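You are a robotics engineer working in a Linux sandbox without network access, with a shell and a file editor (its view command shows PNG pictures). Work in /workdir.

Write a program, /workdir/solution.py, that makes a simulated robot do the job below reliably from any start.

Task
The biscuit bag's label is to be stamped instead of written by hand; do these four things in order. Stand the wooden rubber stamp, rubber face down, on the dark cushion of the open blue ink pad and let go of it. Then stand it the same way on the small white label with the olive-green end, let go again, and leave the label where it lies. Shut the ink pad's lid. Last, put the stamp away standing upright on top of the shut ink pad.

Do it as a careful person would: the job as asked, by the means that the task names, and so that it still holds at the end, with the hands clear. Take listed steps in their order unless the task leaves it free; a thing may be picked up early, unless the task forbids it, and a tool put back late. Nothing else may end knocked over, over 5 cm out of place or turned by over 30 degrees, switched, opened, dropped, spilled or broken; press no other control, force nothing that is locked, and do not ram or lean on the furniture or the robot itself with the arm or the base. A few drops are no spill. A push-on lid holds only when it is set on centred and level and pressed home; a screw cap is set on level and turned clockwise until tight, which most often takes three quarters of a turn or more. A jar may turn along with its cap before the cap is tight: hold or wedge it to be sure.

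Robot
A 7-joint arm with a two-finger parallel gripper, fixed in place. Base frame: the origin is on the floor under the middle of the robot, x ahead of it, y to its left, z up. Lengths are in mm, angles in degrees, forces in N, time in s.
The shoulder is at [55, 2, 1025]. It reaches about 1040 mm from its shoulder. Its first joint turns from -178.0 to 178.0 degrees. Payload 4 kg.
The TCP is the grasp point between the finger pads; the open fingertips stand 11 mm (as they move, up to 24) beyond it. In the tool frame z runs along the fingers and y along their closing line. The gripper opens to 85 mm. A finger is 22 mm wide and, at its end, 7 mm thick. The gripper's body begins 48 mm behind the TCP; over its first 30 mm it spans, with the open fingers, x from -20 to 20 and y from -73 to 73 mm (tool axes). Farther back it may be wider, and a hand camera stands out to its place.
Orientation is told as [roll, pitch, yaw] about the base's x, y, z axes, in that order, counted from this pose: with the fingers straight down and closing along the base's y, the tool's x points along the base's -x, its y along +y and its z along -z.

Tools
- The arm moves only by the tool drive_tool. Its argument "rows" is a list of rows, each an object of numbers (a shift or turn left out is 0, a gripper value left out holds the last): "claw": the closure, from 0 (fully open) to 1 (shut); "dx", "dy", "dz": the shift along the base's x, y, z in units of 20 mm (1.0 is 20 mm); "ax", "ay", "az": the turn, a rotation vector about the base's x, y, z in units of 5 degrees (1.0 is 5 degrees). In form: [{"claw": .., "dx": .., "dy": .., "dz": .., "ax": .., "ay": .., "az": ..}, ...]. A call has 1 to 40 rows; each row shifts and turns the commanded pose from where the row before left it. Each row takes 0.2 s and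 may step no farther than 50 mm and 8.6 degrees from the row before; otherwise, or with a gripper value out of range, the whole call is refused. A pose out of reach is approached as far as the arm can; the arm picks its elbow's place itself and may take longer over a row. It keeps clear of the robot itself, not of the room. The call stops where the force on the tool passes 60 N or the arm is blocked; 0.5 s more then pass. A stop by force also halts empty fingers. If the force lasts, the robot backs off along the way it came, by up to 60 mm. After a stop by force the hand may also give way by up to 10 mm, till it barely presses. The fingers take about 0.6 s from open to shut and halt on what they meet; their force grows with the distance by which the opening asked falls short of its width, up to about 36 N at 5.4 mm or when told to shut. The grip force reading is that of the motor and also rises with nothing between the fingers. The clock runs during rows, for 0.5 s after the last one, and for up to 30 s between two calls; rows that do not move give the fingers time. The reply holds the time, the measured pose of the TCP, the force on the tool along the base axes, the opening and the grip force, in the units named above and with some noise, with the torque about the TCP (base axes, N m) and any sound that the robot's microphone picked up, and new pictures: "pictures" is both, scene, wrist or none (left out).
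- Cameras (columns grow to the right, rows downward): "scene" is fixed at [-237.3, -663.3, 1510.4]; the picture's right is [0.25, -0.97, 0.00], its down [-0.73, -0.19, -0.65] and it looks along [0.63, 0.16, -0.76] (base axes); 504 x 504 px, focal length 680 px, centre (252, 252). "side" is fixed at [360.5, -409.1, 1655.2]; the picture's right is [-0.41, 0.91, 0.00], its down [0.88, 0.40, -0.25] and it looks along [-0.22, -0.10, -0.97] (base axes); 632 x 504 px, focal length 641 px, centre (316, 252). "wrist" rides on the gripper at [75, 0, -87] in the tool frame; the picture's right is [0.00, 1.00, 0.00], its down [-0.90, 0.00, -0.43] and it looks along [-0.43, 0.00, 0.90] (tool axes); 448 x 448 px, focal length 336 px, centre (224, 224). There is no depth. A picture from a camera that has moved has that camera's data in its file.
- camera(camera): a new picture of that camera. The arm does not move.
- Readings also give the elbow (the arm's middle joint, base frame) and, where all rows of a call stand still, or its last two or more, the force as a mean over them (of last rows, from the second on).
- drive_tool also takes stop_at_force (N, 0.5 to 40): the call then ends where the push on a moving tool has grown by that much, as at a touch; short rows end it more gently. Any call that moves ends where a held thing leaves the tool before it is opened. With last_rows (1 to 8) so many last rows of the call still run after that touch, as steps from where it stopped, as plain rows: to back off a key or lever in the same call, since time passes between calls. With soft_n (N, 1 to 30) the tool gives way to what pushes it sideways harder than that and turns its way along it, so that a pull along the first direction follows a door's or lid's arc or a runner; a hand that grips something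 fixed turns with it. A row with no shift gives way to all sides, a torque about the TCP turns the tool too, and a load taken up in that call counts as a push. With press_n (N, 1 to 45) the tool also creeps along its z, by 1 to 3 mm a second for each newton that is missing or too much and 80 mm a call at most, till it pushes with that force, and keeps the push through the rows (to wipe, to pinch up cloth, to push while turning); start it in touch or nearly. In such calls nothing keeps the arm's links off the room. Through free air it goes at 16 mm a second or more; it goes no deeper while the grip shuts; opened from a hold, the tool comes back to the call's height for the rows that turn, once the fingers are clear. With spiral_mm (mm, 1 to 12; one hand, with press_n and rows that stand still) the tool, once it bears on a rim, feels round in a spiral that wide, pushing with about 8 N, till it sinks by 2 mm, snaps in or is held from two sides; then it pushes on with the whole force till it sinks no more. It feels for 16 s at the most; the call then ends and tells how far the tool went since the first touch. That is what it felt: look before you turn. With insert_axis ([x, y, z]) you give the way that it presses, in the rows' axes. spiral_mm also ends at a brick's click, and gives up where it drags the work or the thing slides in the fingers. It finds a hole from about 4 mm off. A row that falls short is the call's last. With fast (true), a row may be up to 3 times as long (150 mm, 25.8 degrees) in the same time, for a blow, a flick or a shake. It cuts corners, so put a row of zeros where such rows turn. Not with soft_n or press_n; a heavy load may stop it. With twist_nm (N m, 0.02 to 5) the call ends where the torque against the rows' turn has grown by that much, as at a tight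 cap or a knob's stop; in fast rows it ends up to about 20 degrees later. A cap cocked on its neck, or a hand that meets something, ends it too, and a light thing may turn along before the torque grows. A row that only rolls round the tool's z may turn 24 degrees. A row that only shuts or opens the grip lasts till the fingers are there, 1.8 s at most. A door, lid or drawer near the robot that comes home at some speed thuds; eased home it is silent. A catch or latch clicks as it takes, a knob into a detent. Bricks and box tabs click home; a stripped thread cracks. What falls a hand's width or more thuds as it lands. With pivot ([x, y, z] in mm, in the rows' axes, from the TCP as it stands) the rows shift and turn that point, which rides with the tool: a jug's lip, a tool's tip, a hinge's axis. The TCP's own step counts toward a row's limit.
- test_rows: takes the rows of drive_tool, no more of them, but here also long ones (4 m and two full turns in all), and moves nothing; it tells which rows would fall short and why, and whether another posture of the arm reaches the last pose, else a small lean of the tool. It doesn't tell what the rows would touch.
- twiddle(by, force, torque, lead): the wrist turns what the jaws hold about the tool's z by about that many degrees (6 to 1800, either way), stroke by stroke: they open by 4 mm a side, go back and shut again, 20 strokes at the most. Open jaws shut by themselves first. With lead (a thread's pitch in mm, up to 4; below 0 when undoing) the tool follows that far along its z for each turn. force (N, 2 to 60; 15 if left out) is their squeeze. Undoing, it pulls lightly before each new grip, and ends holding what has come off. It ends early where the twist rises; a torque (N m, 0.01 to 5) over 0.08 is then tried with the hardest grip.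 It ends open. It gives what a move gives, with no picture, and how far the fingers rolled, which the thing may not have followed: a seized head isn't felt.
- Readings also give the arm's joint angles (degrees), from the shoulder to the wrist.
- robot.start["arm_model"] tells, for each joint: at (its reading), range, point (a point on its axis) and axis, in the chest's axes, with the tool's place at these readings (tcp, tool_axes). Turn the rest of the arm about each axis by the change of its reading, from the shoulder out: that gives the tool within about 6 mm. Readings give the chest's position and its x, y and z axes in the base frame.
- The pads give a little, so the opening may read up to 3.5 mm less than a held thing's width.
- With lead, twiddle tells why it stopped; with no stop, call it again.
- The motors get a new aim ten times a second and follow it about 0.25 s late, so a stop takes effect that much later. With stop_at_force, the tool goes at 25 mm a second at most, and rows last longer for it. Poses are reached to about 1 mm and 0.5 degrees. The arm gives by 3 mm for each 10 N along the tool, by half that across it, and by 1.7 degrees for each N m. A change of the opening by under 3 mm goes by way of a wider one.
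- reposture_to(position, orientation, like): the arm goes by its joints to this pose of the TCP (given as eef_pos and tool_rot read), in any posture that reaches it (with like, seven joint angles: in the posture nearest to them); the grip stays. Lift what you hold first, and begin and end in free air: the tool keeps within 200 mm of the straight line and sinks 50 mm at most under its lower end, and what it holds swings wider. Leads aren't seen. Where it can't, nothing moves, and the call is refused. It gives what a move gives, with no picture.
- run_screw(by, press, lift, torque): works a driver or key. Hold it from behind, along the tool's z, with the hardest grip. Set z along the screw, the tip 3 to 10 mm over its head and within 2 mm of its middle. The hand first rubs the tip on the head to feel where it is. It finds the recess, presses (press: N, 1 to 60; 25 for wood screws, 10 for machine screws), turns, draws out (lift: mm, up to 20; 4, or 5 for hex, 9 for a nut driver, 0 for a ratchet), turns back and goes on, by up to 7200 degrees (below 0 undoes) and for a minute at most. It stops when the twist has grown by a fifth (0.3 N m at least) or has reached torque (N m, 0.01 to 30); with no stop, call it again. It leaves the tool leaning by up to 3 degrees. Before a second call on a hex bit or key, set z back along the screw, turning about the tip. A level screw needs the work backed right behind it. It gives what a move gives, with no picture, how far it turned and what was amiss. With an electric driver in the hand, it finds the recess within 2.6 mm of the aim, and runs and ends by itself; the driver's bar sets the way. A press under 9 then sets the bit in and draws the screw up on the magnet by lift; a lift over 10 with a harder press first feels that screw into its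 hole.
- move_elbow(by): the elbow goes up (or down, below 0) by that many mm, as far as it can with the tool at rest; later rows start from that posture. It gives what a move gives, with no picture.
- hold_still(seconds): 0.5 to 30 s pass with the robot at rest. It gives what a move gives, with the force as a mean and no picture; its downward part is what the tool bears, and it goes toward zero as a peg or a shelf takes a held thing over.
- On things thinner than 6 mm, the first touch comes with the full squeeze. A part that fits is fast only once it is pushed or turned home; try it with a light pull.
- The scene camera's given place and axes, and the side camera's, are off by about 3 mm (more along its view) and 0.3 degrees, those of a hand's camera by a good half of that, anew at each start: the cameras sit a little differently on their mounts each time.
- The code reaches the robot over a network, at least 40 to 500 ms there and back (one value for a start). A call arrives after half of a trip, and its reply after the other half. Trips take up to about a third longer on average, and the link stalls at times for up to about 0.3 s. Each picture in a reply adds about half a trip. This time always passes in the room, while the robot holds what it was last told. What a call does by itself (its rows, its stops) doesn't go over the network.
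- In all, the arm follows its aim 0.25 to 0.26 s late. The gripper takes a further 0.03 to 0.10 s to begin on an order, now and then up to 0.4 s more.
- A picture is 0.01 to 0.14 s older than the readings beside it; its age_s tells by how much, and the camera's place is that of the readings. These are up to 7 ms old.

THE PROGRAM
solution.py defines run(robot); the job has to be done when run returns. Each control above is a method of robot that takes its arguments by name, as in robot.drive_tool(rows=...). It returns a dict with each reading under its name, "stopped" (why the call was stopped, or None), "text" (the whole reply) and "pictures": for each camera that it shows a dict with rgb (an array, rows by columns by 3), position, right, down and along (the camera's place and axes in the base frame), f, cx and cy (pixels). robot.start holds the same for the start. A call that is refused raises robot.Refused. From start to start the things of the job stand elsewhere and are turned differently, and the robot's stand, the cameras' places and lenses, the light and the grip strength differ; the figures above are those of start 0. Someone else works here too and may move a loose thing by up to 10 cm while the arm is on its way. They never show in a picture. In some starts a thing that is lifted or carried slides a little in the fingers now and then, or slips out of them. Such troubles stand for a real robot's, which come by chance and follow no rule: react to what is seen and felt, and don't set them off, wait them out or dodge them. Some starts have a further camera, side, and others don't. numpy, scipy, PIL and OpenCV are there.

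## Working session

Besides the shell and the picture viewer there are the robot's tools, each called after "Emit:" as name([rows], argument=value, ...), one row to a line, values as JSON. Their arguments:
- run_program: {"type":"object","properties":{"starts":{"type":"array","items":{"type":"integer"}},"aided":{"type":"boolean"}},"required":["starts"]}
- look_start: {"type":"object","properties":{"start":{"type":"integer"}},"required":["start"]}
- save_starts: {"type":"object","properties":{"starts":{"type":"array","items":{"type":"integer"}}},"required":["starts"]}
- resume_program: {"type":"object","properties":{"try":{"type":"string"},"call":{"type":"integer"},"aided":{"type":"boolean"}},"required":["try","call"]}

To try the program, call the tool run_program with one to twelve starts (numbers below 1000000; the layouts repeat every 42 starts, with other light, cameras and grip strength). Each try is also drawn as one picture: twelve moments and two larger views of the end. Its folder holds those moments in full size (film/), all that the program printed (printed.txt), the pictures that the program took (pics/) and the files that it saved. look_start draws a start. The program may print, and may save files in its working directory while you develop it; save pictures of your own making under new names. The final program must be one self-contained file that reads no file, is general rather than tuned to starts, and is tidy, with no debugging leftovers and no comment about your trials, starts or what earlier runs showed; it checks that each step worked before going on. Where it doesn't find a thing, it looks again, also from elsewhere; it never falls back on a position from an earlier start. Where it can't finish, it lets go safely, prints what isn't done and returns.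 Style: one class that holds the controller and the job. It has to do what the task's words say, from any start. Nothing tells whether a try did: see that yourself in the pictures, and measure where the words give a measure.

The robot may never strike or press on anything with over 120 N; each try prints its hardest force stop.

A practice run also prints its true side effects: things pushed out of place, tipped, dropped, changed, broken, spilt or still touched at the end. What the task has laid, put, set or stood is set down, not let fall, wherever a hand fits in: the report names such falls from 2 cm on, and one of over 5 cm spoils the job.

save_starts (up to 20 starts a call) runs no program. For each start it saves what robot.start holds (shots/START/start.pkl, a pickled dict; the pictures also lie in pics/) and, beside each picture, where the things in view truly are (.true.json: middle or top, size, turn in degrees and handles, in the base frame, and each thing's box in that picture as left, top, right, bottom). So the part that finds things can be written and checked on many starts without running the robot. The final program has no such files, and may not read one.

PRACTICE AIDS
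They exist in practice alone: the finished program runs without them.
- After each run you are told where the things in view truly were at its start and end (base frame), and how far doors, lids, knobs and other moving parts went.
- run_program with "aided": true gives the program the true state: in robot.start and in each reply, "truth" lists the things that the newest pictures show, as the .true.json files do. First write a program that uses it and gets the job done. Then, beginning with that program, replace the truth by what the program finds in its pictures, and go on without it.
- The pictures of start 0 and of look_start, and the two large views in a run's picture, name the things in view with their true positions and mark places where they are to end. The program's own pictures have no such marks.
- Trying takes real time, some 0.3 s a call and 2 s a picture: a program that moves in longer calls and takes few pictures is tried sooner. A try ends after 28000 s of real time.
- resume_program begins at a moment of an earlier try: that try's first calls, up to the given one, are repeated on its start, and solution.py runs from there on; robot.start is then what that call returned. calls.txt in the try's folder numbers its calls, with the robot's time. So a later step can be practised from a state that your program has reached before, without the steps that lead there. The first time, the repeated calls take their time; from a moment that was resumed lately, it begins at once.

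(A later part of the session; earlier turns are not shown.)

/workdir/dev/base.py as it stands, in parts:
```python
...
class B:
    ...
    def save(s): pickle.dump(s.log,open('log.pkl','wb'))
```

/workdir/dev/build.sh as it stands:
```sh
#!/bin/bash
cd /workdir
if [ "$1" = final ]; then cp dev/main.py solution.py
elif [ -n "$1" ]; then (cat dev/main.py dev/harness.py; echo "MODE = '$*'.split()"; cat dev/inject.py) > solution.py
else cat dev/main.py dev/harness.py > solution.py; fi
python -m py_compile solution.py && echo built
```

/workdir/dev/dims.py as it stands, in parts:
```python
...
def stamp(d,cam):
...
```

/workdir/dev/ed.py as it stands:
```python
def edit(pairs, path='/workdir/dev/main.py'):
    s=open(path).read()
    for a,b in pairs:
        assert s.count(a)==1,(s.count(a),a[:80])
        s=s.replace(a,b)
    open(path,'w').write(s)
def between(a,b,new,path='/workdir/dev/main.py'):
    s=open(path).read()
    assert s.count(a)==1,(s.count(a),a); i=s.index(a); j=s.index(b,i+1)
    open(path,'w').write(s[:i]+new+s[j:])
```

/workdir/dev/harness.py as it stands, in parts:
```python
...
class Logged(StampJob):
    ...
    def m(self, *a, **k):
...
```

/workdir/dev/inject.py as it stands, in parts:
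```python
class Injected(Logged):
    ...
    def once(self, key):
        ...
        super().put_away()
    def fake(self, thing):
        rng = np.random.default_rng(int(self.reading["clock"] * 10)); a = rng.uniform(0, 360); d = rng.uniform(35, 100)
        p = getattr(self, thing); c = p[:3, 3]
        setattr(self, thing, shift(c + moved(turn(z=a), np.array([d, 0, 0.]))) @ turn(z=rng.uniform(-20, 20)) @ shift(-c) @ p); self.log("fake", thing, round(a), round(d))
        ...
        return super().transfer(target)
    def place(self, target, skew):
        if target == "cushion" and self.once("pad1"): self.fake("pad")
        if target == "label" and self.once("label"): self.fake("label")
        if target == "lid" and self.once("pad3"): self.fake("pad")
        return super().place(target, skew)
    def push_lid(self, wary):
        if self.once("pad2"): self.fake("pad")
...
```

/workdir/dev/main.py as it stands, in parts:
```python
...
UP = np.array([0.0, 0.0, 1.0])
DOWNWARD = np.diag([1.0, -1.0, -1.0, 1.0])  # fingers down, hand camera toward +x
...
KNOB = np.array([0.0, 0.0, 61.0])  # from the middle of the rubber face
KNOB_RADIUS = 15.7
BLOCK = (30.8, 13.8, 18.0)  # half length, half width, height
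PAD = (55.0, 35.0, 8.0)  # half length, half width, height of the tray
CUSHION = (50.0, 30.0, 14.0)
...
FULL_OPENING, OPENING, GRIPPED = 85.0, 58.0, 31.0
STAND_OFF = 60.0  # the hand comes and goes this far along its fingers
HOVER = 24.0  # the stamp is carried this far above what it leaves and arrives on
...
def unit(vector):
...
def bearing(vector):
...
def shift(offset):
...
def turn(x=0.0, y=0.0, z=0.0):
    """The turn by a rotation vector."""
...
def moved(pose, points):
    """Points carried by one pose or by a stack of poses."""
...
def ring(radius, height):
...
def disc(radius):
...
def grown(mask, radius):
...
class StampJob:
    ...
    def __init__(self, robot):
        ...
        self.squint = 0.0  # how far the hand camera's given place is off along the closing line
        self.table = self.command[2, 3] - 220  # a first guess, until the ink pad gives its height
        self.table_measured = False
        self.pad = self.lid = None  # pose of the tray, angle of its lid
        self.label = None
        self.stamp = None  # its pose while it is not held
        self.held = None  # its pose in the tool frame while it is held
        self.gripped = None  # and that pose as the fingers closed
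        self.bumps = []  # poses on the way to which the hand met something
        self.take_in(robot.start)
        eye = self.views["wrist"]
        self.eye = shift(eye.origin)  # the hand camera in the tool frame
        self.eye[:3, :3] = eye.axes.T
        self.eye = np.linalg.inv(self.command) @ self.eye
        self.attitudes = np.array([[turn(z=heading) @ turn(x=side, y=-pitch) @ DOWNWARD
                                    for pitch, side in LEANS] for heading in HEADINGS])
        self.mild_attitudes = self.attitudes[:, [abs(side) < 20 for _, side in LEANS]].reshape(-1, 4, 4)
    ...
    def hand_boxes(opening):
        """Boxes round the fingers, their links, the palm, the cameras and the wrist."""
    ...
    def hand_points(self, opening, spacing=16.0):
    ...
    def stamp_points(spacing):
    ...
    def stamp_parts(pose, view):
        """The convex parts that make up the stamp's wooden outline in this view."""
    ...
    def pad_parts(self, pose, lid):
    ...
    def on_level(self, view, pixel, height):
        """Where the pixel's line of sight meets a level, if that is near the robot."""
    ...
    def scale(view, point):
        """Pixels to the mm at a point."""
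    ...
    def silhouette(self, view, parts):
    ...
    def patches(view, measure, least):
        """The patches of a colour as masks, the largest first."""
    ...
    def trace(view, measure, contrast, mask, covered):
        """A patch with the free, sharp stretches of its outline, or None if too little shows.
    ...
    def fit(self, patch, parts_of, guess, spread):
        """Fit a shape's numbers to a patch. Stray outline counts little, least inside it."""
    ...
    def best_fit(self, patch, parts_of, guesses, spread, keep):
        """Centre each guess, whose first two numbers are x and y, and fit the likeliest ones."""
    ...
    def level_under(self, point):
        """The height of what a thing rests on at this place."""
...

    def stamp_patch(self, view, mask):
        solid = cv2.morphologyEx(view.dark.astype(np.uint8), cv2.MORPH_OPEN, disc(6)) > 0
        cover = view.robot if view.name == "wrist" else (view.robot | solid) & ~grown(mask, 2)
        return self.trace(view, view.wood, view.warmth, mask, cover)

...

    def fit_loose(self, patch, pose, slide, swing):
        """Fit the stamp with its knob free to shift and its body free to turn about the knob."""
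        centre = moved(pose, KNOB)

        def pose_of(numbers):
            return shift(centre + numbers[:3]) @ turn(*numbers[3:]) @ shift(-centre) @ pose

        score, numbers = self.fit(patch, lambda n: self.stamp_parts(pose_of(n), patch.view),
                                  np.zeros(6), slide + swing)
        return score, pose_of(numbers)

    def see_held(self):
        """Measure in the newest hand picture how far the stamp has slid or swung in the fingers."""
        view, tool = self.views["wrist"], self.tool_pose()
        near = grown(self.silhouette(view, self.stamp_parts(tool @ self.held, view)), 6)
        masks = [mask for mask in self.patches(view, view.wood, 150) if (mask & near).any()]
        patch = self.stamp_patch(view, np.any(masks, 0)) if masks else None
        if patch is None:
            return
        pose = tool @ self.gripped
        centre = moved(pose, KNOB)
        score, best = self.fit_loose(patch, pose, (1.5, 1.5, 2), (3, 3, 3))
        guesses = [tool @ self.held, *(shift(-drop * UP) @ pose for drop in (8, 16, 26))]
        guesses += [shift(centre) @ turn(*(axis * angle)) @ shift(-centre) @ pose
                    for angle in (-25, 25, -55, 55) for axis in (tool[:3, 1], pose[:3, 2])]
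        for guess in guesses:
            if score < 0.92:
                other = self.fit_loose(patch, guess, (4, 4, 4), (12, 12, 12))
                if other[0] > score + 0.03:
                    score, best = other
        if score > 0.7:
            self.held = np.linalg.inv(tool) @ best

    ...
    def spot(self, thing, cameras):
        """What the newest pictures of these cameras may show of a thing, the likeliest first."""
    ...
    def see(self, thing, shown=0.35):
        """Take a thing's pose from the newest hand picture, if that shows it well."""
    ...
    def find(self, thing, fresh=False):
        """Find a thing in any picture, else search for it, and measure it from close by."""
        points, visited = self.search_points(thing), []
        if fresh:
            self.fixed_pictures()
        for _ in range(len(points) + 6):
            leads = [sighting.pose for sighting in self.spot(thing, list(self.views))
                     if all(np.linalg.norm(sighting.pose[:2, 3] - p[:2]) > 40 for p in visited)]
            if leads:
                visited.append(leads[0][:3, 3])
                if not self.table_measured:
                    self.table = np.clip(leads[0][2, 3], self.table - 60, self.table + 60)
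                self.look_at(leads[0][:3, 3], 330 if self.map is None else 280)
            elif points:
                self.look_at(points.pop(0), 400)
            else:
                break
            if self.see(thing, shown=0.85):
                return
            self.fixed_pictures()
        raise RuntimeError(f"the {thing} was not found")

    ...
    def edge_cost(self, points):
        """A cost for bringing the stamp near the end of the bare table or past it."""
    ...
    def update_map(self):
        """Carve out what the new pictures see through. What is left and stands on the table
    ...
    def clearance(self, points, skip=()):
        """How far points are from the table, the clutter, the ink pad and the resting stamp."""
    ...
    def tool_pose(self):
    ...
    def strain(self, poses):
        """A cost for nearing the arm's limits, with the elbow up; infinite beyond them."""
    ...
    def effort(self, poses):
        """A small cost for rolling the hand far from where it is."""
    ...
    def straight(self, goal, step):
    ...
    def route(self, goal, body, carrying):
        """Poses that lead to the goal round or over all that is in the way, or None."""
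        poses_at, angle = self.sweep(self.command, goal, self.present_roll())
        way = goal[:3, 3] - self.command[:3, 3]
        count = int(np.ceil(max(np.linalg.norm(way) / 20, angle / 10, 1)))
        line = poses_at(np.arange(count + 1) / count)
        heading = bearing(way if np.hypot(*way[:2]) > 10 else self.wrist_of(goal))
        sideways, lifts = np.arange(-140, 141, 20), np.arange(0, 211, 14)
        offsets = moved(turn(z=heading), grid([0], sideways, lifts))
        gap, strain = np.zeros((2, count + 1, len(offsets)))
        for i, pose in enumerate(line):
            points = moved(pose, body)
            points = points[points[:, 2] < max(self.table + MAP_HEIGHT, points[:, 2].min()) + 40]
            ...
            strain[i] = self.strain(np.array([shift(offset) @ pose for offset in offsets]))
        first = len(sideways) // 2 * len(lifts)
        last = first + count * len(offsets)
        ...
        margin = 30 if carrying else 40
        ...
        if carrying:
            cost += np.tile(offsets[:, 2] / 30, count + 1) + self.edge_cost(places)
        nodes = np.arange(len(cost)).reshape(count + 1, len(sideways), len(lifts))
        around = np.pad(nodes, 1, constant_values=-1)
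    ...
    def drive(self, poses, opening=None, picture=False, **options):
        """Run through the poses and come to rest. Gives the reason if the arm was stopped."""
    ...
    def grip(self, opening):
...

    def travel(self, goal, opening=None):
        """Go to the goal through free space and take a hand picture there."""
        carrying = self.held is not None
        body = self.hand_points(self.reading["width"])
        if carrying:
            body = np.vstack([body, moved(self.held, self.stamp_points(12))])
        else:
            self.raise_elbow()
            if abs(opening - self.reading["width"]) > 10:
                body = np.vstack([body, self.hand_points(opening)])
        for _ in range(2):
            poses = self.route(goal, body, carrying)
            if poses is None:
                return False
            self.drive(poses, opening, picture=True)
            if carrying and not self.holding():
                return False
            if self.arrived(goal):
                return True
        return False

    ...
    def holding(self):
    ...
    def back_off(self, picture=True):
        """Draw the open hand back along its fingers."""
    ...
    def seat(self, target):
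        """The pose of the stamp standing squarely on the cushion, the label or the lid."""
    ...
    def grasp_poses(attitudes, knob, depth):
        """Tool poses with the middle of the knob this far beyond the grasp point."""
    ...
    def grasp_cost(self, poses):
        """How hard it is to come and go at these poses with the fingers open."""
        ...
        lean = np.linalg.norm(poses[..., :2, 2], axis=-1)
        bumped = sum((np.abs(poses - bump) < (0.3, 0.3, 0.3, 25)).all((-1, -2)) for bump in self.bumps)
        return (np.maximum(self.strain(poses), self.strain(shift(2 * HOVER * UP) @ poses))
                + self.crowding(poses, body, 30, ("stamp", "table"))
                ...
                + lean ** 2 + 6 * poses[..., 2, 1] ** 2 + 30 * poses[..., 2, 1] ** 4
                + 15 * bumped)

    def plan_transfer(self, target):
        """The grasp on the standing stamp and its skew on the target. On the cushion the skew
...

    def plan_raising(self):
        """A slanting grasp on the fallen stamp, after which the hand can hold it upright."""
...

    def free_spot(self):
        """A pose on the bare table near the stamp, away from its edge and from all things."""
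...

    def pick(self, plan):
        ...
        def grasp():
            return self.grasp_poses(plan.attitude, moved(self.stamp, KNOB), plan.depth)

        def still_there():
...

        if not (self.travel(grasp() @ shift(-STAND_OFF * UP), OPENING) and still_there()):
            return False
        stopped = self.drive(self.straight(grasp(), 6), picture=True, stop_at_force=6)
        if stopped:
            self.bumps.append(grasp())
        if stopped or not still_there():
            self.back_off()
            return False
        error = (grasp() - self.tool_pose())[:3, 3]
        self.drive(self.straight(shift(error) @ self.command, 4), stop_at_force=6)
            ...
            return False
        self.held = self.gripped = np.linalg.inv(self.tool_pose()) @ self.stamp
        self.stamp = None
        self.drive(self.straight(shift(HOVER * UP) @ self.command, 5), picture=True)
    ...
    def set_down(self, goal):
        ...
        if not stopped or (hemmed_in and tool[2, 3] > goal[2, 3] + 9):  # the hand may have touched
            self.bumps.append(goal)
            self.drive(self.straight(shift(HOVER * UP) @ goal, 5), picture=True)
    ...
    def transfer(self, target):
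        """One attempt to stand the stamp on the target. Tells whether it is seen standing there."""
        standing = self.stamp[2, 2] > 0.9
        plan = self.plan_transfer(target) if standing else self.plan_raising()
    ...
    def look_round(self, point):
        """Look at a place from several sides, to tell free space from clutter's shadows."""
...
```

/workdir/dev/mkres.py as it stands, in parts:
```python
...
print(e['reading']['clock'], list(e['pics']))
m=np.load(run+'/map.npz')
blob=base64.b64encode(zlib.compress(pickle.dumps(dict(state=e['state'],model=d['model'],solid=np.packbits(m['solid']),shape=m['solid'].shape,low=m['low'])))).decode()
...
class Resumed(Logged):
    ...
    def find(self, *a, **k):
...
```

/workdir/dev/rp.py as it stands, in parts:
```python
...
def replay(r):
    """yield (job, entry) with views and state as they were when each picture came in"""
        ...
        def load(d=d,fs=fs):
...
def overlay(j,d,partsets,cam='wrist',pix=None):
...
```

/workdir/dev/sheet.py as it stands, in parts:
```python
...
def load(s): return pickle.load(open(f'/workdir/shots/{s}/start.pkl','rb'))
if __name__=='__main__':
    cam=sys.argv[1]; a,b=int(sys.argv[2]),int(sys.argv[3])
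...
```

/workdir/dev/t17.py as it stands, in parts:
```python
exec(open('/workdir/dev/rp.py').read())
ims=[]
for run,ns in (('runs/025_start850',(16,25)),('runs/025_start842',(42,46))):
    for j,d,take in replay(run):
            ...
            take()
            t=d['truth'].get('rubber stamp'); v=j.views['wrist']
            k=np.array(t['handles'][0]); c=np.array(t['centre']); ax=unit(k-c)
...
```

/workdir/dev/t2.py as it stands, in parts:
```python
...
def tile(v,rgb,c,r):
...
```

View /workdir/pics/a.png

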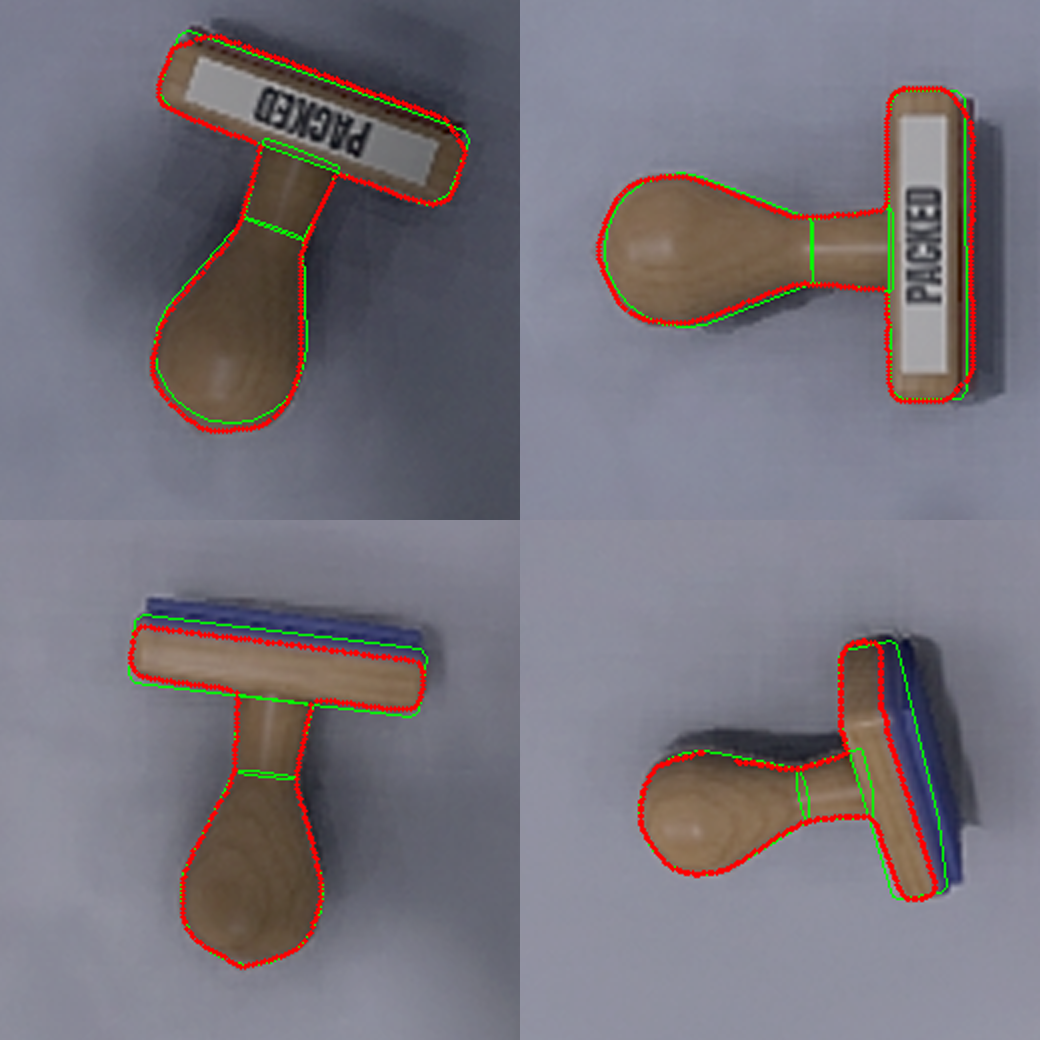

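```bash
cd /workdir/dev; python - <<'EOF'
from ed import *
between('    def stamp_patch(self, view, mask):','    def fit_loose(self','''    def stamp_patch(self, view, mask, fallen=False):
        solid = cv2.morphologyEx(view.dark.astype(np.uint8), cv2.MORPH_OPEN, disc(6)) > 0
        cover = view.robot if view.name == "wrist" else (view.robot | solid) & ~grown(mask, 2)
        if fallen and self.pad is not None:  # its inked rubber shows, and hides some of the wood
            pad = self.silhouette(view, self.pad_parts(self.pad, self.lid))
            cover = cover | (grown(view.blue > 0, 2) & ~grown(pad, 5) & ~mask)
        return self.trace(view, view.wood, view.warmth, mask, cover)

    def patch_near(self, view, pose, fallen=False):
        """The wood that shows where the stamp is expected."""
        near = grown(self.silhouette(view, self.stamp_parts(pose, view)), 6)
        masks = [mask for mask in self.patches(view, view.wood, 150) if (mask & near).any()]
        return self.stamp_patch(view, np.any(masks, 0), fallen) if masks else None

    def spot_stamp(self, view):
        """Each stamp that the view may show, standing or fallen over, with a score."""
        def sighting(patch, score, pose):
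            if view.name == "wrist" and score > 0.5:  # it may lean a little, or rest on something
                score, pose = self.fit_loose(patch, pose, (15, 15, 0.3), (2, 2, 10))
                if score < 0.88:
                    loose = self.fit_loose(patch, pose, (15, 15, 15), (25, 25, 25))
                    score, pose = loose if loose[0] > score + 0.05 else (score, pose)
            return SimpleNamespace(score=score, pose=pose,
                                   shown=self.shown(patch, self.stamp_parts(pose, view)))

        found = []
        if view.name == "wrist" and self.stamp is not None and self.stamp[2, 2] < STANDING:
            patch = self.patch_near(view, self.stamp, fallen=True)  # also in a grazing view
            found = [sighting(patch, 1.0, self.stamp)] if patch else []
            if found and found[0].score > 0.88:
                return found
        for mask in self.patches(view, view.wood, 60):
            fits = self.resting_fits(view, mask)
            if fits:
                score, pose, patch = max(fits, key=score_of)
                found.append(sighting(patch, score, pose))
        return [entry for entry in found if entry.score > (0.75 if view.name == "wrist" else 0.6)]

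    def resting_fits(self, view, mask):
        """How well the stamp fits a patch of wood in each of the ways that it can rest."""
        patch = self.stamp_patch(view, mask)
        place = patch and self.on_level(view, patch.middles[0], self.table + 30)
        if place is None:
            return []
        area = np.count_nonzero(mask) / self.scale(view, place) ** 2
        hue = np.median(view.red[mask] / (view.yellow - view.red / 2)[mask])
        if not (500 < area < 5000 and 0.5 < hue < 1.0):  # biscuits are yellower
            return []
        rests = [np.eye(4), shift((0, 40, 14.5)) @ turn(x=89), shift((-40, 0, 30)) @ turn(y=104)]
        fits, levels = [], {self.level_under(point) for point in place + ring(35, 0)}
        for rest, level in itertools.product(rests, levels):
            def pose_of(numbers):
                return shift((*numbers[:2], level)) @ turn(z=numbers[2]) @ rest

            standing = rest is rests[0]
            if not standing:
                if any(fit[0] > 0.93 for fit in fits):
                    break
                patch = self.stamp_patch(view, mask, fallen=True) or patch
            guesses = [(*place[:2], yaw) for yaw in range(0, 180 if standing else 360, 20)]
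            score, numbers = self.best_fit(
                patch, lambda n: self.stamp_parts(pose_of(n), view), guesses, (99, 99, 99), 2)
            if numbers is not None:
                afloat = self.level_under(np.append(numbers[:2], level)) != level
                fits.append((score + 0.02 * standing - 0.1 * afloat, pose_of(numbers), patch))
        return fits

''')
edit([('''        near = grown(self.silhouette(view, self.stamp_parts(tool @ self.held, view)), 6)
        masks = [mask for mask in self.patches(view, view.wood, 150) if (mask & near).any()]
        patch = self.stamp_patch(view, np.any(masks, 0)) if masks else None
        if patch is None:''','''        patch = self.patch_near(view, tool @ self.held)
        if patch is None:'''),
('''KNOB_RADIUS = 15.7
''','''KNOB_RADIUS = 15.7
STANDING = 0.9  # the least upward part of the axis of a stamp that has not fallen over
'''),
('standing = self.stamp[2, 2] > 0.9','standing = self.stamp[2, 2] > STANDING'),
('''            if self.see(thing, shown=0.85):
                return''','''            if self.see(thing, shown=0.85 if getattr(self, thing) is None else 0.5):
                return'''),
# lower carrying
('''        sideways, lifts = np.arange(-140, 141, 20), np.arange(0, 211, 14)
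''','''        dips = np.arange(-32, 0, 8) if carrying else []  # a stamp that slips should not fall far
        sideways, lifts = np.arange(-140, 141, 20), np.r_[dips, 0:211:14]
'''),
('first = len(sideways) // 2 * len(lifts)','first = len(sideways) // 2 * len(lifts) + len(dips)'),
('''            cost += np.tile(offsets[:, 2] / 30, count + 1) + self.edge_cost(places)
''','''            heights = moved(line, body)[..., 2].min(1)[:, None] + offsets[:, 2] - self.table
            cost += np.maximum(heights.ravel() - HOVER, 0) / 20 + self.edge_cost(places)
'''),
('''            return self.grasp_poses(plan.attitude, moved(self.stamp, KNOB), plan.depth)
''','''            return self.grasp_poses(plan.attitude, self.knob(), plan.depth)
'''),
('''        if not (self.travel(grasp() @ shift(-STAND_OFF * UP), OPENING) and still_there()):
            return False
        stopped = self.drive(self.straight(grasp(), 6), picture=True, stop_at_force=6)
        if stopped:
            self.bumps.append(grasp())
        if stopped or not still_there():
            self.back_off()
            return False
''','''        self.failures.append(grasp())  # until it has worked
        if not (self.travel(grasp() @ shift(-STAND_OFF * UP), OPENING) and still_there()):
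            return False
        if self.drive(self.straight(grasp(), 6), picture=True, stop_at_force=6) or not still_there():
            self.back_off()
            return False
'''),
('''        self.held = self.gripped = np.linalg.inv(self.tool_pose()) @ self.stamp
''','''        self.failures.pop()
        self.held = self.gripped = np.linalg.inv(self.tool_pose()) @ self.stamp
'''),
('self.bumps = []  # poses on the way to which the hand met something','self.failures = []  # tool poses at which taking or setting down the stamp went wrong'),
('''        bumped = sum((np.abs(poses - bump) < (0.3, 0.3, 0.3, 25)).all((-1, -2)) for bump in self.bumps)
''','''        failed = sum((np.abs(poses - pose) < (0.3, 0.3, 0.3, 25)).all((-1, -2))
                     for pose in self.failures)
'''),
('+ 15 * bumped)','+ 15 * failed)'),
('self.bumps.append(goal)','self.failures.append(goal)'),
])
between('    def plan_raising(self):','    def free_spot(self):','''    def knob(self):
        """The middle of the resting stamp's knob, no lower than the table lets it be."""
        return np.maximum(moved(self.stamp, KNOB), (-np.inf, -np.inf, self.table + KNOB_RADIUS))

    def plan_raising(self):
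        """A slanting grasp on the fallen stamp, after which the hand can hold it upright."""
        axis = bearing(self.stamp[:3, 2])
        attitudes = np.array([
            turn(z=axis + heading + aside) @ turn(y=-pitch) @ DOWNWARD
            for heading in (0, 180) for aside in range(-30, 31, 10) for pitch in range(-60, 61, 10)])
        tips = np.vstack(self.hand_boxes(GRIPPED)[:8:4])
        sunk = self.table + 1.5 - self.knob()[2] - moved(attitudes, tips)[..., 2].min(1)
        depths = np.maximum(sunk / -attitudes[:, 2, 2], 6)
        poses = self.grasp_poses(attitudes, self.knob(), depths[:, None])
        costs = (self.grasp_cost(poses) + self.effort(poses) + (depths / 10) ** 2
                 + 20 * (poses[:, :3, 1] @ self.stamp[:3, 2]) ** 2)
        seats = self.free_spot() @ np.array([turn(z=yaw) for yaw in range(0, 360, 30)])
        for i in np.flatnonzero(np.isfinite(costs)):
            costs[i] += self.grasp_cost(seats @ np.linalg.inv(self.stamp) @ poses[i]).min()
        best = costs.argmin()
        if not np.isfinite(costs[best]):
            return None
        return SimpleNamespace(attitude=attitudes[best], depth=depths[best], skew=0)

''')
edit([('''        standing = self.stamp[2, 2] > STANDING
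        plan = self.plan_transfer(target) if standing else self.plan_raising()
        if plan is None:
            for place in (self.stamp, self.seat(target)):
                self.look_round(place[:3, 3])
            plan = self.plan_transfer(target) if standing else self.plan_raising()
        if plan is None:
            raise RuntimeError(f"there is no clear way to bring the stamp to the {target}")
''','''        for looked_again in (False, True):
            standing = self.stamp[2, 2] > STANDING
            plan = self.plan_transfer(target) if standing else self.plan_raising()
            if plan is not None:
                break
            if looked_again:
                raise RuntimeError(f"there is no clear way to bring the stamp to the {target}")
            for place in (self.seat(target), self.stamp):
                self.look_round(place[:3, 3])
            self.find("stamp", fresh=True)
''')])
s=open('inject.py').read()
s=s.replace('''    def fake(self, thing):''','''    def travel(self, goal, opening=None):
        key = {"cushion": "drop1", "label": "drop2", "lid": "drop3"}.get(getattr(self, "aim", None))
        if "dropx" in MODE and self.held is not None and key:
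            if not hasattr(self, "which"): self.which = "drop%d" % (int(abs(self.robot.start["eef_pos"][0]) * 10 + self.table * 1000) % 3 + 1); MODE.append(self.which)
        if self.held is not None and key and self.once(key):
            rng = np.random.default_rng(int(self.reading["clock"] * 10))
            body = np.vstack([self.hand_points(31), moved(self.held, self.stamp_points(12))])
            poses = self.route(goal, body, True)
            if poses is not None:
                self.drive(poses[:max(int(len(poses) * rng.uniform(0.25, 1.0)), 1)])
                for _ in range(40):
                    c = self.command[:3, 3]; a = rng.uniform(0, 2 * np.pi)
                    p = shift(c + rng.uniform(0, 15) * UP) @ turn(38 * np.cos(a), 38 * np.sin(a), 0) @ shift(-c) @ self.command
                    if np.isfinite(self.strain(p)) and self.clearance(moved(p, body)).min() > 8 and abs((p @ self.held)[2, 1]) > 0.5:
                        self.drive(self.straight(p, 10)); break
                self.grip(60); self.drive(self.straight(shift(50 * UP) @ self.command, 15)); self.grip(0)
                self.holding(); return False
        return super().travel(goal, opening)
    def fake(self, thing):''').replace('''    def place(self, target, skew):
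''','''    def place(self, target, skew):
        self.aim = target
        try: return self.place2(target, skew)
        finally: self.aim = None
    def place2(self, target, skew):
''')
open('inject.py','w').write(s)
EOF
cd /workdir; cat > dev/t18.py <<'EOF'
exec(open('/workdir/dev/rp.py').read())
import time
for run,ns in (('runs/025_start850',(16,20,21,25)),('runs/025_start842',(41,42,46,47,48,50))):
    for j,d,take in replay(run):
        if d['n'] in ns:
            take(); t=d['truth'].get('rubber stamp')
            for known in (True,False):
                if not known: j.stamp=None
                t0=time.time(); r=j.spot('stamp',list(d['pics']))
                print(run[-3:],d['n'],list(d['pics']),known,[(round(f.score,2),round(f.shown,2),np.round(moved(f.pose,KNOB)-t['handles'][0],1).tolist(),round(np.degrees(np.arccos(f.pose[2,2])))) for f in r], round(time.time()-t0,1))
EOF
python dev/t18.py
```

```text
850 16 ['wrist'] True [(np.float64(0.93), np.float64(1.0), [2.7, -1.6, 1.3], 87)] 0.7
850 16 ['wrist'] False [(np.float64(0.93), np.float64(1.0), [2.7, -1.6, 1.3], 87)] 0.6
850 20 ['wrist'] True [(np.float64(0.93), np.float64(0.99), [-1.7, 4.2, 1.1], 87)] 0.1
850 20 ['wrist'] False [(np.float64(0.93), np.float64(0.99), [-1.7, 4.2, 1.0], 88)] 0.8
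850 21 ['wrist'] True [(np.float64(0.94), np.float64(0.97), [-2.6, 5.8, 1.1], 89)] 0.1
850 21 ['wrist'] False [] 0.0
850 25 ['wrist'] True [(np.float64(0.93), np.float64(1.0), [2.6, 1.2, 1.1], 85)] 0.1
850 25 ['wrist'] False [(np.float64(0.94), np.float64(1.0), [2.6, 1.2, 1.3], 85)] 0.6
842 41 ['side'] True [(np.float64(0.91), np.float64(0.98), [0.7, -0.4, 1.9], 89)] 0.9
842 41 ['side'] False [(np.float64(0.91), np.float64(0.98), [0.7, -0.4, 1.9], 89)] 0.9
842 42 ['wrist'] True [(np.float64(0.95), np.float64(0.97), [-1.5, 1.1, 1.9], 91)] 0.4
842 42 ['wrist'] False [(np.float64(0.95), np.float64(0.97), [-1.5, 1.1, 1.9], 91)] 0.4
842 46 ['wrist'] True [(np.float64(0.94), np.float64(0.96), [-9.9, -4.9, -6.8], 88)] 0.1
842 46 ['wrist'] False [(np.float64(0.94), np.float64(0.95), [-1.9, -2.4, 1.9], 88)] 0.4
842 47 ['wrist'] True [(np.float64(0.95), np.float64(0.99), [-1.0, 1.2, -6.9], 95)] 0.1
842 47 ['wrist'] False [(np.float64(0.94), np.float64(0.99), [-1.2, 2.2, 1.9], 90)] 0.7
842 48 ['wrist'] True [(np.float64(0.98), np.float64(1.0), [10.9, 1.3, -6.8], 93)] 0.1
842 48 ['wrist'] False [(np.float64(0.94), np.float64(0.99), [4.6, 0.8, 1.9], 90)] 0.6
842 50 ['wrist'] True [(np.float64(0.96), np.float64(0.78), [-5.3, -0.9, -6.9], 91)] 0.1
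842 50 ['wrist'] False [(np.float64(0.96), np.float64(0.78), [-1.3, 1.9, 1.9], 88)] 0.4
```

```bash
cd /workdir/dev; python - <<'EOF'
from ed import *
edit([('''        found = []
        if view.name == "wrist" and self.stamp is not None and self.stamp[2, 2] < STANDING:
            patch = self.patch_near(view, self.stamp, fallen=True)  # also in a grazing view
            found = [sighting(patch, 1.0, self.stamp)] if patch else []
            if found and found[0].score > 0.88:
                return found
        for mask in self.patches(view, view.wood, 60):
            fits = self.resting_fits(view, mask)
            if fits:
                score, pose, patch = max(fits, key=score_of)
                found.append(sighting(patch, score, pose))
''','''        found = []
        for mask in self.patches(view, view.wood, 60):
            fits = self.resting_fits(view, mask)
            if fits:
                score, pose, patch = max(fits, key=score_of)
                found.append(sighting(patch, score, pose))
        fallen = self.stamp is not None and self.stamp[2, 2] < STANDING
        if fallen and view.name == "wrist" and all(entry.score < 0.88 for entry in found):
            patch = self.patch_near(view, self.stamp, fallen)  # this works in a grazing view too
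            found += [sighting(patch, 1.0, self.stamp)] if patch else []
'''),
('''                 + 20 * (poses[:, :3, 1] @ self.stamp[:3, 2]) ** 2)
''','''                 + 20 * (poses[:, :3, 1] @ self.stamp[:3, 2]) ** 2
                 + 2 * (poses[:, 2, 0] < 0))  # the camera sees better from above
''')])
EOF
cd /workdir; python dev/t18.py | grep True | cut -c1-120; dev/build.sh dropx
```

```text
850 16 ['wrist'] True [(np.float64(0.93), np.float64(1.0), [2.7, -1.6, 1.3], 87)] 0.6
850 20 ['wrist'] True [(np.float64(0.93), np.float64(0.99), [-1.7, 4.2, 1.0], 88)] 0.8
850 21 ['wrist'] True [(np.float64(0.94), np.float64(0.97), [-2.6, 5.8, 1.1], 89)] 0.1
850 25 ['wrist'] True [(np.float64(0.94), np.float64(1.0), [2.6, 1.2, 1.3], 85)] 0.6
842 41 ['side'] True [(np.float64(0.91), np.float64(0.98), [0.7, -0.4, 1.9], 89)] 0.9
842 42 ['wrist'] True [(np.float64(0.95), np.float64(0.97), [-1.5, 1.1, 1.9], 91)] 0.4
842 46 ['wrist'] True [(np.float64(0.94), np.float64(0.95), [-1.9, -2.4, 1.9], 88)] 0.4
842 47 ['wrist'] True [(np.float64(0.94), np.float64(0.99), [-1.2, 2.2, 1.9], 90)] 0.7
842 48 ['wrist'] True [(np.float64(0.94), np.float64(0.99), [4.6, 0.8, 1.9], 90)] 0.6
842 50 ['wrist'] True [(np.float64(0.96), np.float64(0.78), [-1.3, 1.9, 1.9], 88)] 0.5
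built
```

Emit:
run_program(starts=[852,853,854,855,856,857,858,859], aided=true)

```text
start 852: the program ran to its end; ended at 251 s after 76 calls; force stops 0; side effects: stamp tipped; picture: runs/026_start852/film.png
truly, at the start (base frame, mm): rubber stamp middle [61.0, -486.0, 789.0], turned 79.0 degrees; ink pad middle [332.0, -374.0, 757.0], turned -113.0 degrees; sticky label middle [26.0, -741.0, 752.0], turned 50.0 degrees; ink pad lid middle [385.0, -396.0, 788.0], turned to 115.1 degrees (shut 0.0, open 180.0); tongs middle [655.0, -265.0, 765.0], turned -129.0 degrees; pillow biscuit middle [766.0, -312.0, 759.0], turned -20.0 degrees; pillow biscuit middle [784.0, -295.0, 759.0], turned -72.0 degrees; pillow biscuit middle [800.0, -272.0, 759.0], turned -46.0 degrees; pillow biscuit middle [816.0, -256.0, 759.0], turned -15.0 degrees; pillow biscuit middle [782.0, -330.0, 759.0], turned -52.0 degrees; pillow biscuit middle [800.0, -309.0, 759.0], turned -10.0 degrees; pillow biscuit dish middle [810.0, -300.0, 764.0], turned -130.0 degrees; pillow biscuit middle [816.0, -292.0, 759.0], turned -13.0 degrees; pillow biscuit middle [833.0, -273.0, 759.0], turned -87.0 degrees; pillow biscuit middle [818.0, -326.0, 759.0], turned 30.0 degrees; pillow biscuit middle [806.0, -348.0, 759.0], turned -85.0 degrees
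truly, at the end (base frame, mm): rubber stamp middle [101.0, -673.0, 766.0], turned 3.0 degrees; ink pad middle [329.0, -373.0, 757.0], turned -112.0 degrees; sticky label middle [26.0, -741.0, 752.0], turned 50.0 degrees; ink pad lid middle [329.0, -373.0, 765.0], turned to -0.0 degrees (shut 0.0, open 180.0); blue marker pen middle [199.0, -716.0, 822.0], turned -101.0 degrees; mesh pen holder middle [160.0, -718.0, 796.0], turned -131.0 degrees; backing paper middle [26.0, -741.0, 750.0], turned 50.0 degrees; blue marker cap middle [188.0, -728.0, 768.0], turned -101.0 degrees; pillow biscuit middle [-137.0, -831.0, 767.0], turned -22.0 degrees; pillow biscuit middle [-156.0, -805.0, 755.0], turned -114.0 degrees; pillow biscuit middle [-147.0, -822.0, 755.0], turned -29.0 degrees; chocolate tart middle [-126.0, -838.0, 756.0], turned -117.0 degrees; pillow biscuit middle [-157.0, -841.0, 765.0], turned -13.0 degrees; pillow biscuit middle [-154.0, -836.0, 755.0], turned -18.0 degrees; pillow biscuit middle [-112.0, -872.0, 755.0], turned -97.0 degrees; pillow biscuit middle [-129.0, -867.0, 755.0], turned -47.0 degrees
truly, parts that move: ink pad lid turns from 0 (shut) to 180 (open) degrees: 115.1 at the start, -0 to 115.2 on the way, -0 at the end; kitchen scale tare button slides from 0 (shut) to 2 (open) mm: -0 at the start, -0 to -0 on the way, -0 at the end
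Done: find the ink pad, the label and the stamp.
Done: stand the stamp on the cushion.
Done: stand the stamp on the label.
Done: shut the lid.
The stamp has left the fingers.
Stopped: there is no clear way to bring the stamp to the lid. Not done: stand the stamp on the shut ink pad.

start 853: the program ran to its end; ended at 225 s after 78 calls; force stops 0; side effects: none; picture: runs/026_start853/film.png
truly, at the start (base frame, mm): rubber stamp middle [10.0, -544.0, 789.0], turned -78.0 degrees; ink pad middle [141.0, -507.0, 757.0], turned 6.0 degrees; sticky label middle [70.0, -733.0, 752.0], turned -112.0 degrees; ink pad lid middle [135.0, -450.0, 788.0], turned to 115.1 degrees (shut 0.0, open 180.0); backing paper middle [70.0, -733.0, 750.0], turned -112.0 degrees
truly, at the end (base frame, mm): rubber stamp middle [143.0, -510.0, 805.0], turned -163.0 degrees; ink pad middle [142.0, -509.0, 757.0], turned 6.0 degrees; sticky label middle [70.0, -734.0, 752.0], turned -111.0 degrees; ink pad lid middle [142.0, -509.0, 765.0], turned to -0.0 degrees (shut 0.0, open 180.0); backing paper middle [70.0, -734.0, 750.0], turned -111.0 degrees; blue marker pen middle [62.0, -852.0, 822.0], turned -102.0 degrees; mesh pen holder middle [24.0, -853.0, 796.0], turned -131.0 degrees
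truly, parts that move: ink pad lid turns from 0 (shut) to 180 (open) degrees: 115.1 at the start, -0 to 115.2 on the way, -0 at the end; kitchen scale tare button slides from 0 (shut) to 2 (open) mm: -0 at the start, -0 to -0 on the way, -0 at the end
Done: find the ink pad, the label and the stamp.
Done: stand the stamp on the cushion.
Done: stand the stamp on the label.
Done: shut the lid.
The stamp has left the fingers.
Done: stand the stamp on the shut ink pad.

start 854: the program ran to its end; ended at 292 s after 94 calls; force stops 0; side effects: none; picture: runs/026_start854/film.png
truly, at the start (base frame, mm): rubber stamp middle [16.0, -489.0, 789.0], turned 169.0 degrees; ink pad middle [284.0, -442.0, 757.0], turned -125.0 degrees; sticky label middle [93.0, -691.0, 752.0], turned 57.0 degrees; ink pad lid middle [331.0, -475.0, 788.0], turned to 115.1 degrees (shut 0.0, open 180.0); blue marker pen middle [58.0, -749.0, 822.0], turned -102.0 degrees; backing paper middle [93.0, -691.0, 750.0], turned 57.0 degrees; mesh pen holder middle [20.0, -750.0, 796.0], turned -131.0 degrees; blue marker cap middle [47.0, -760.0, 768.0], turned -102.0 degrees; pillow biscuit middle [-226.0, -805.0, 755.0], turned -114.0 degrees; pillow biscuit middle [-208.0, -831.0, 767.0], turned -22.0 degrees
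truly, at the end (base frame, mm): rubber stamp middle [283.0, -440.0, 805.0], turned -124.0 degrees; ink pad middle [284.0, -441.0, 757.0], turned -125.0 degrees; sticky label middle [93.0, -691.0, 752.0], turned 57.0 degrees; ink pad lid middle [284.0, -441.0, 765.0], turned to -0.0 degrees (shut 0.0, open 180.0); kitchen scale tare button middle [553.0, -498.0, 769.0], slid to -0.0 (shut 0.0, open 2.0); tongs middle [584.0, -265.0, 765.0], turned -129.0 degrees; kitchen scale middle [654.0, -513.0, 759.0], turned -131.0 degrees; backing paper middle [93.0, -691.0, 750.0], turned 57.0 degrees
truly, parts that move: ink pad lid turns from 0 (shut) to 180 (open) degrees: 115.1 at the start, -0 to 115.2 on the way, -0 at the end; kitchen scale tare button slides from 0 (shut) to 2 (open) mm: -0 at the start, -0 to -0 on the way, -0 at the end
Done: find the ink pad, the label and the stamp.
The stamp has left the fingers.
Done: stand the stamp on the cushion.
Done: stand the stamp on the label.
Done: shut the lid.
Done: stand the stamp on the shut ink pad.

start 855: the program ran to its end; ended at 138 s after 34 calls; force stops 0; side effects: stamp tipped; picture: runs/026_start855/film.png
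truly, at the start (base frame, mm): rubber stamp middle [18.0, -541.0, 789.0], turned 144.0 degrees; ink pad middle [243.0, -541.0, 757.0], turned 70.0 degrees; sticky label middle [68.0, -670.0, 752.0], turned 168.0 degrees; ink pad lid middle [189.0, -521.0, 788.0], turned to 115.1 degrees (shut 0.0, open 180.0); backing paper middle [68.0, -670.0, 750.0], turned 168.0 degrees; blue marker pen middle [191.0, -723.0, 822.0], turned -102.0 degrees; mesh pen holder middle [153.0, -724.0, 796.0], turned -131.0 degrees
truly, at the end (base frame, mm): rubber stamp middle [201.0, -562.0, 780.0], turned 76.0 degrees; ink pad middle [243.0, -537.0, 757.0], turned 67.0 degrees; sticky label middle [68.0, -670.0, 752.0], turned 168.0 degrees; ink pad lid middle [188.0, -514.0, 787.0], turned to 119.4 degrees (shut 0.0, open 180.0); blue marker pen middle [191.0, -723.0, 822.0], turned -102.0 degrees; mesh pen holder middle [153.0, -724.0, 796.0], turned -131.0 degrees; backing paper middle [68.0, -670.0, 750.0], turned 168.0 degrees; blue marker cap middle [180.0, -734.0, 768.0], turned -102.0 degrees
truly, parts that move: ink pad lid turns from 0 (shut) to 180 (open) degrees: 115.1 at the start, 115.1 to 119.4 on the way, 119.4 at the end
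Done: find the ink pad, the label and the stamp.
The stamp has left the fingers.
Stopped: there is no clear way to bring the stamp to the cushion. Not done: stand the stamp on the cushion; stand the stamp on the label; shut the lid; stand the stamp on the shut ink pad.

start 856: the program ran to its end; ended at 301 s after 89 calls; force stops 0; side effects: none; picture: runs/026_start856/film.png
truly, at the start (base frame, mm): rubber stamp middle [335.0, -377.0, 789.0], turned 13.0 degrees; ink pad middle [792.0, -128.0, 757.0], turned 4.0 degrees; sticky label middle [507.0, -486.0, 752.0], turned -80.0 degrees; ink pad lid middle [787.0, -71.0, 788.0], turned to 115.1 degrees (shut 0.0, open 180.0); blue marker pen middle [646.0, -419.0, 822.0], turned -57.0 degrees; mesh pen holder middle [620.0, -446.0, 796.0], turned -86.0 degrees; kitchen scale tare button middle [793.0, 39.0, 769.0], slid to -0.0 (shut 0.0, open 2.0); backing paper middle [507.0, -486.0, 750.0], turned -80.0 degrees
truly, at the end (base frame, mm): rubber stamp middle [792.0, -129.0, 805.0], turned -6.0 degrees; ink pad middle [793.0, -129.0, 757.0], turned 4.0 degrees; sticky label middle [507.0, -486.0, 752.0], turned -80.0 degrees; ink pad lid middle [793.0, -129.0, 765.0], turned to -0.0 degrees (shut 0.0, open 180.0); kitchen scale tare button middle [793.0, 39.0, 769.0], slid to -0.0 (shut 0.0, open 2.0); blue marker pen middle [646.0, -419.0, 822.0], turned -57.0 degrees; kitchen scale middle [875.0, 100.0, 759.0], turned -86.0 degrees; mesh pen holder middle [620.0, -446.0, 796.0], turned -86.0 degrees; tongs middle [650.0, 225.0, 765.0], turned -84.0 degrees
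truly, parts that move: ink pad lid turns from 0 (shut) to 180 (open) degrees: 115.1 at the start, -0 to 115.6 on the way, -0 at the end; kitchen scale tare button slides from 0 (shut) to 2 (open) mm: -0 at the start, -0 to -0 on the way, -0 at the end
Done: find the ink pad, the label and the stamp.
Done: stand the stamp on the cushion.
The stamp has left the fingers.
Done: stand the stamp on the label.
Done: shut the lid.
Done: stand the stamp on the shut ink pad.

start 857: the program ran to its end; ended at 214 s after 57 calls; force stops 0; side effects: stamp tipped; picture: runs/026_start857/film.png
truly, at the start (base frame, mm): rubber stamp middle [127.0, -489.0, 789.0], turned -18.0 degrees; ink pad middle [279.0, -375.0, 757.0], turned 86.0 degrees; sticky label middle [29.0, -719.0, 752.0], turned -42.0 degrees; ink pad lid middle [222.0, -370.0, 788.0], turned to 115.1 degrees (shut 0.0, open 180.0); blue marker pen middle [192.0, -652.0, 822.0], turned -102.0 degrees; mesh pen holder middle [154.0, -653.0, 796.0], turned -131.0 degrees; blue marker cap middle [181.0, -663.0, 768.0], turned -102.0 degrees; backing paper middle [29.0, -719.0, 750.0], turned -42.0 degrees
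truly, at the end (base frame, mm): rubber stamp middle [67.0, -766.0, 766.0], turned 123.0 degrees; ink pad middle [279.0, -375.0, 757.0], turned 86.0 degrees; sticky label middle [29.0, -719.0, 752.0], turned -42.0 degrees; ink pad lid middle [222.0, -370.0, 788.0], turned to 115.2 degrees (shut 0.0, open 180.0); blue marker pen middle [192.0, -652.0, 822.0], turned -102.0 degrees; mesh pen holder middle [154.0, -653.0, 796.0], turned -131.0 degrees; blue marker cap middle [181.0, -663.0, 768.0], turned -102.0 degrees; backing paper middle [29.0, -719.0, 750.0], turned -42.0 degrees
truly, parts that move: ink pad lid turns from 0 (shut) to 180 (open) degrees: 115.1 at the start, 115.1 to 115.2 on the way, 115.2 at the end; kitchen scale tare button slides from 0 (shut) to 2 (open) mm: -0 at the start, -0 to -0 on the way, -0 at the end
Done: find the ink pad, the label and the stamp.
Done: stand the stamp on the cushion.
The stamp has left the fingers.
Stopped: there is no clear way to bring the stamp to the cushion. Not done: stand the stamp on the label; shut the lid; stand the stamp on the shut ink pad.

start 858: the program ran to its end; ended at 330 s after 92 calls; force stops 0; side effects: stamp tipped; picture: runs/026_start858/film.png
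truly, at the start (base frame, mm): rubber stamp middle [387.0, -310.0, 789.0], turned 101.0 degrees; ink pad middle [752.0, -294.0, 757.0], turned -172.0 degrees; sticky label middle [487.0, -548.0, 752.0], turned 24.0 degrees; ink pad lid middle [760.0, -351.0, 788.0], turned to 115.1 degrees (shut 0.0, open 180.0); blue marker pen middle [596.0, -547.0, 822.0], turned -57.0 degrees; backing paper middle [487.0, -548.0, 750.0], turned 24.0 degrees; mesh pen holder middle [570.0, -575.0, 796.0], turned -86.0 degrees; blue marker cap middle [596.0, -563.0, 768.0], turned -57.0 degrees
truly, at the end (base frame, mm): rubber stamp middle [594.0, -462.0, 772.0], turned 12.0 degrees; ink pad middle [751.0, -292.0, 757.0], turned -171.0 degrees; sticky label middle [487.0, -548.0, 752.0], turned 24.0 degrees; ink pad lid middle [751.0, -292.0, 765.0], turned to -0.0 degrees (shut 0.0, open 180.0); blue marker pen middle [596.0, -547.0, 822.0], turned -57.0 degrees; mesh pen holder middle [570.0, -575.0, 796.0], turned -86.0 degrees; backing paper middle [487.0, -548.0, 750.0], turned 24.0 degrees; blue marker cap middle [596.0, -563.0, 768.0], turned -57.0 degrees; pillow biscuit middle [440.0, -734.0, 767.0], turned 23.0 degrees; chocolate tart middle [453.0, -732.0, 756.0], turned -72.0 degrees; pillow biscuit middle [409.0, -729.0, 755.0], turned -69.0 degrees; pillow biscuit middle [427.0, -735.0, 755.0], turned 16.0 degrees; pillow biscuit middle [487.0, -746.0, 755.0], turned -52.0 degrees; biscuit bag middle [507.0, -749.0, 755.0]; pillow biscuit middle [434.0, -756.0, 765.0], turned 32.0 degrees; pillow biscuit middle [471.0, -755.0, 755.0], turned -2.0 degrees
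truly, parts that move: ink pad lid turns from 0 (shut) to 180 (open) degrees: 115.1 at the start, -0 to 115.2 on the way, -0 at the end; kitchen scale tare button slides from 0 (shut) to 2 (open) mm: -0 at the start, -0 to -0 on the way, -0 at the end
Done: find the ink pad, the label and the stamp.
The stamp has left the fingers.
Done: stand the stamp on the cushion.
Done: stand the stamp on the label.
Done: shut the lid.
The stamp has left the fingers.
Stopped: there is no clear way to bring the stamp to the lid. Not done: stand the stamp on the shut ink pad.

start 859: the program ran to its end; ended at 284 s after 93 calls; force stops 0; side effects: none; picture: runs/026_start859/film.png
truly, at the start (base frame, mm): rubber stamp middle [59.0, -494.0, 789.0], turned 34.0 degrees; ink pad middle [324.0, -535.0, 757.0], turned -101.0 degrees; sticky label middle [69.0, -590.0, 752.0], turned 80.0 degrees; ink pad lid middle [381.0, -546.0, 788.0], turned to 115.1 degrees (shut 0.0, open 180.0); kitchen scale tare button middle [589.0, -462.0, 769.0], slid to -0.0 (shut 0.0, open 2.0); backing paper middle [69.0, -590.0, 750.0], turned 80.0 degrees; tongs middle [619.0, -229.0, 765.0], turned -129.0 degrees; kitchen scale middle [690.0, -477.0, 759.0], turned -131.0 degrees
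truly, at the end (base frame, mm): rubber stamp middle [323.0, -537.0, 805.0], turned -100.0 degrees; ink pad middle [323.0, -535.0, 757.0], turned -100.0 degrees; sticky label middle [69.0, -590.0, 752.0], turned 80.0 degrees; ink pad lid middle [323.0, -535.0, 765.0], turned to -0.0 degrees (shut 0.0, open 180.0); kitchen scale tare button middle [589.0, -462.0, 769.0], slid to -0.0 (shut 0.0, open 2.0); backing paper middle [69.0, -590.0, 750.0], turned 80.0 degrees; blue marker pen middle [61.0, -783.0, 822.0], turned -102.0 degrees; kitchen scale middle [690.0, -477.0, 759.0], turned -131.0 degrees; blue marker cap middle [50.0, -794.0, 768.0], turned -102.0 degrees; mesh pen holder middle [23.0, -783.0, 796.0], turned -131.0 degrees
truly, parts that move: ink pad lid turns from 0 (shut) to 180 (open) degrees: 115.1 at the start, -0 to 115.2 on the way, -0 at the end; kitchen scale tare button slides from 0 (shut) to 2 (open) mm: -0 at the start, -0 to -0 on the way, -0 at the end
Done: find the ink pad, the label and the stamp.
Done: stand the stamp on the cushion.
Done: stand the stamp on the label.
Done: shut the lid.
The stamp has left the fingers.
Done: stand the stamp on the shut ink pad.
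```

```bash
cd /workdir; cat > dev/t19.py <<'EOF'
exec(open('/workdir/dev/rp.py').read())
def restore(run):
    last=None
    for j,d,take in replay(run):
        if 'wrist' in d['pics']: last=(d,take)
    d,take=last; take(); m=np.load(run+'/map.npz'); solid=m['solid']
    j.command=j.tool_pose()
    j.map=SimpleNamespace(low=m['low'],shape=np.array(solid.shape),free=~solid,suspect=solid.copy(),viewed=np.ones_like(solid),distance=None,inland=np.full(solid.shape[:2],200.))
    j.update_map(); return j,d
if __name__=='__main__':
    ims=[]
    for run in sys.argv[1:]:
        j,d=restore(run); t=d['truth']['rubber stamp']
        print(run,'knob',np.round(moved(j.stamp,KNOB)),t['handles'],'axis',np.round(j.stamp[:3,2],2),'x',np.round(j.stamp[:3,0],2),t['tilt'],'radial',np.round(unit((j.stamp[:3,3]-j.shoulder)[:2]),2), 'gap',j.clearance(j.knob()[None],('stamp','table')))
        ims.append(overlay(j,d,[(j.stamp_parts(j.stamp,j.views['wrist']),(0,255,0))])[::2,::2])
    Image.fromarray(np.vstack([np.hstack(ims[:2]),np.hstack(ims[2:4])])).save('/workdir/pics/a.png')
EOF
python dev/t19.py runs/026_start85{2,5,7,8}; grep -n "held thing left" runs/026_*/log.txt | cut -c1-150
```

```text
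runs/026_start852 knob [ 100. -693.  765.] [[102.0, -694.0, 766.0]] axis [ 0.06 -1.    0.05] x [ 1.    0.06 -0.  ] 89 radial [ 0.06 -1.  ] gap [18.02775638]
runs/026_start855 knob [ 208. -543.  780.] [[206.0, -540.0, 779.0]] axis [ 0.23  0.97 -0.01] x [-0.01 -0.01 -1.  ] 92 radial [ 0.23 -0.97] gap [14.83008508]
runs/026_start857 knob [  46. -781.  753.] [[49.0, -777.0, 766.0]] axis [-0.82 -0.52  0.25] x [-0.2  -0.16 -0.97] 89 radial [ 0.06 -1.  ] gap [127.86711853]
runs/026_start858 knob [ 614. -456.  765.] [[615.0, -457.0, 766.0]] axis [ 0.94  0.21 -0.28] x [-0.27 -0.06 -0.96] 108 radial [ 0.73 -0.68] gap [81.39410298]
runs/026_start858/log.txt:55:  70.4 p12    drive n=28 op=None  -> [ 644.2 -286.4  848.8] z[ 0.   -0.51 -0.86] roll 102 off 81.0/18.3 w=0.2 g=31.8 F=[-
```

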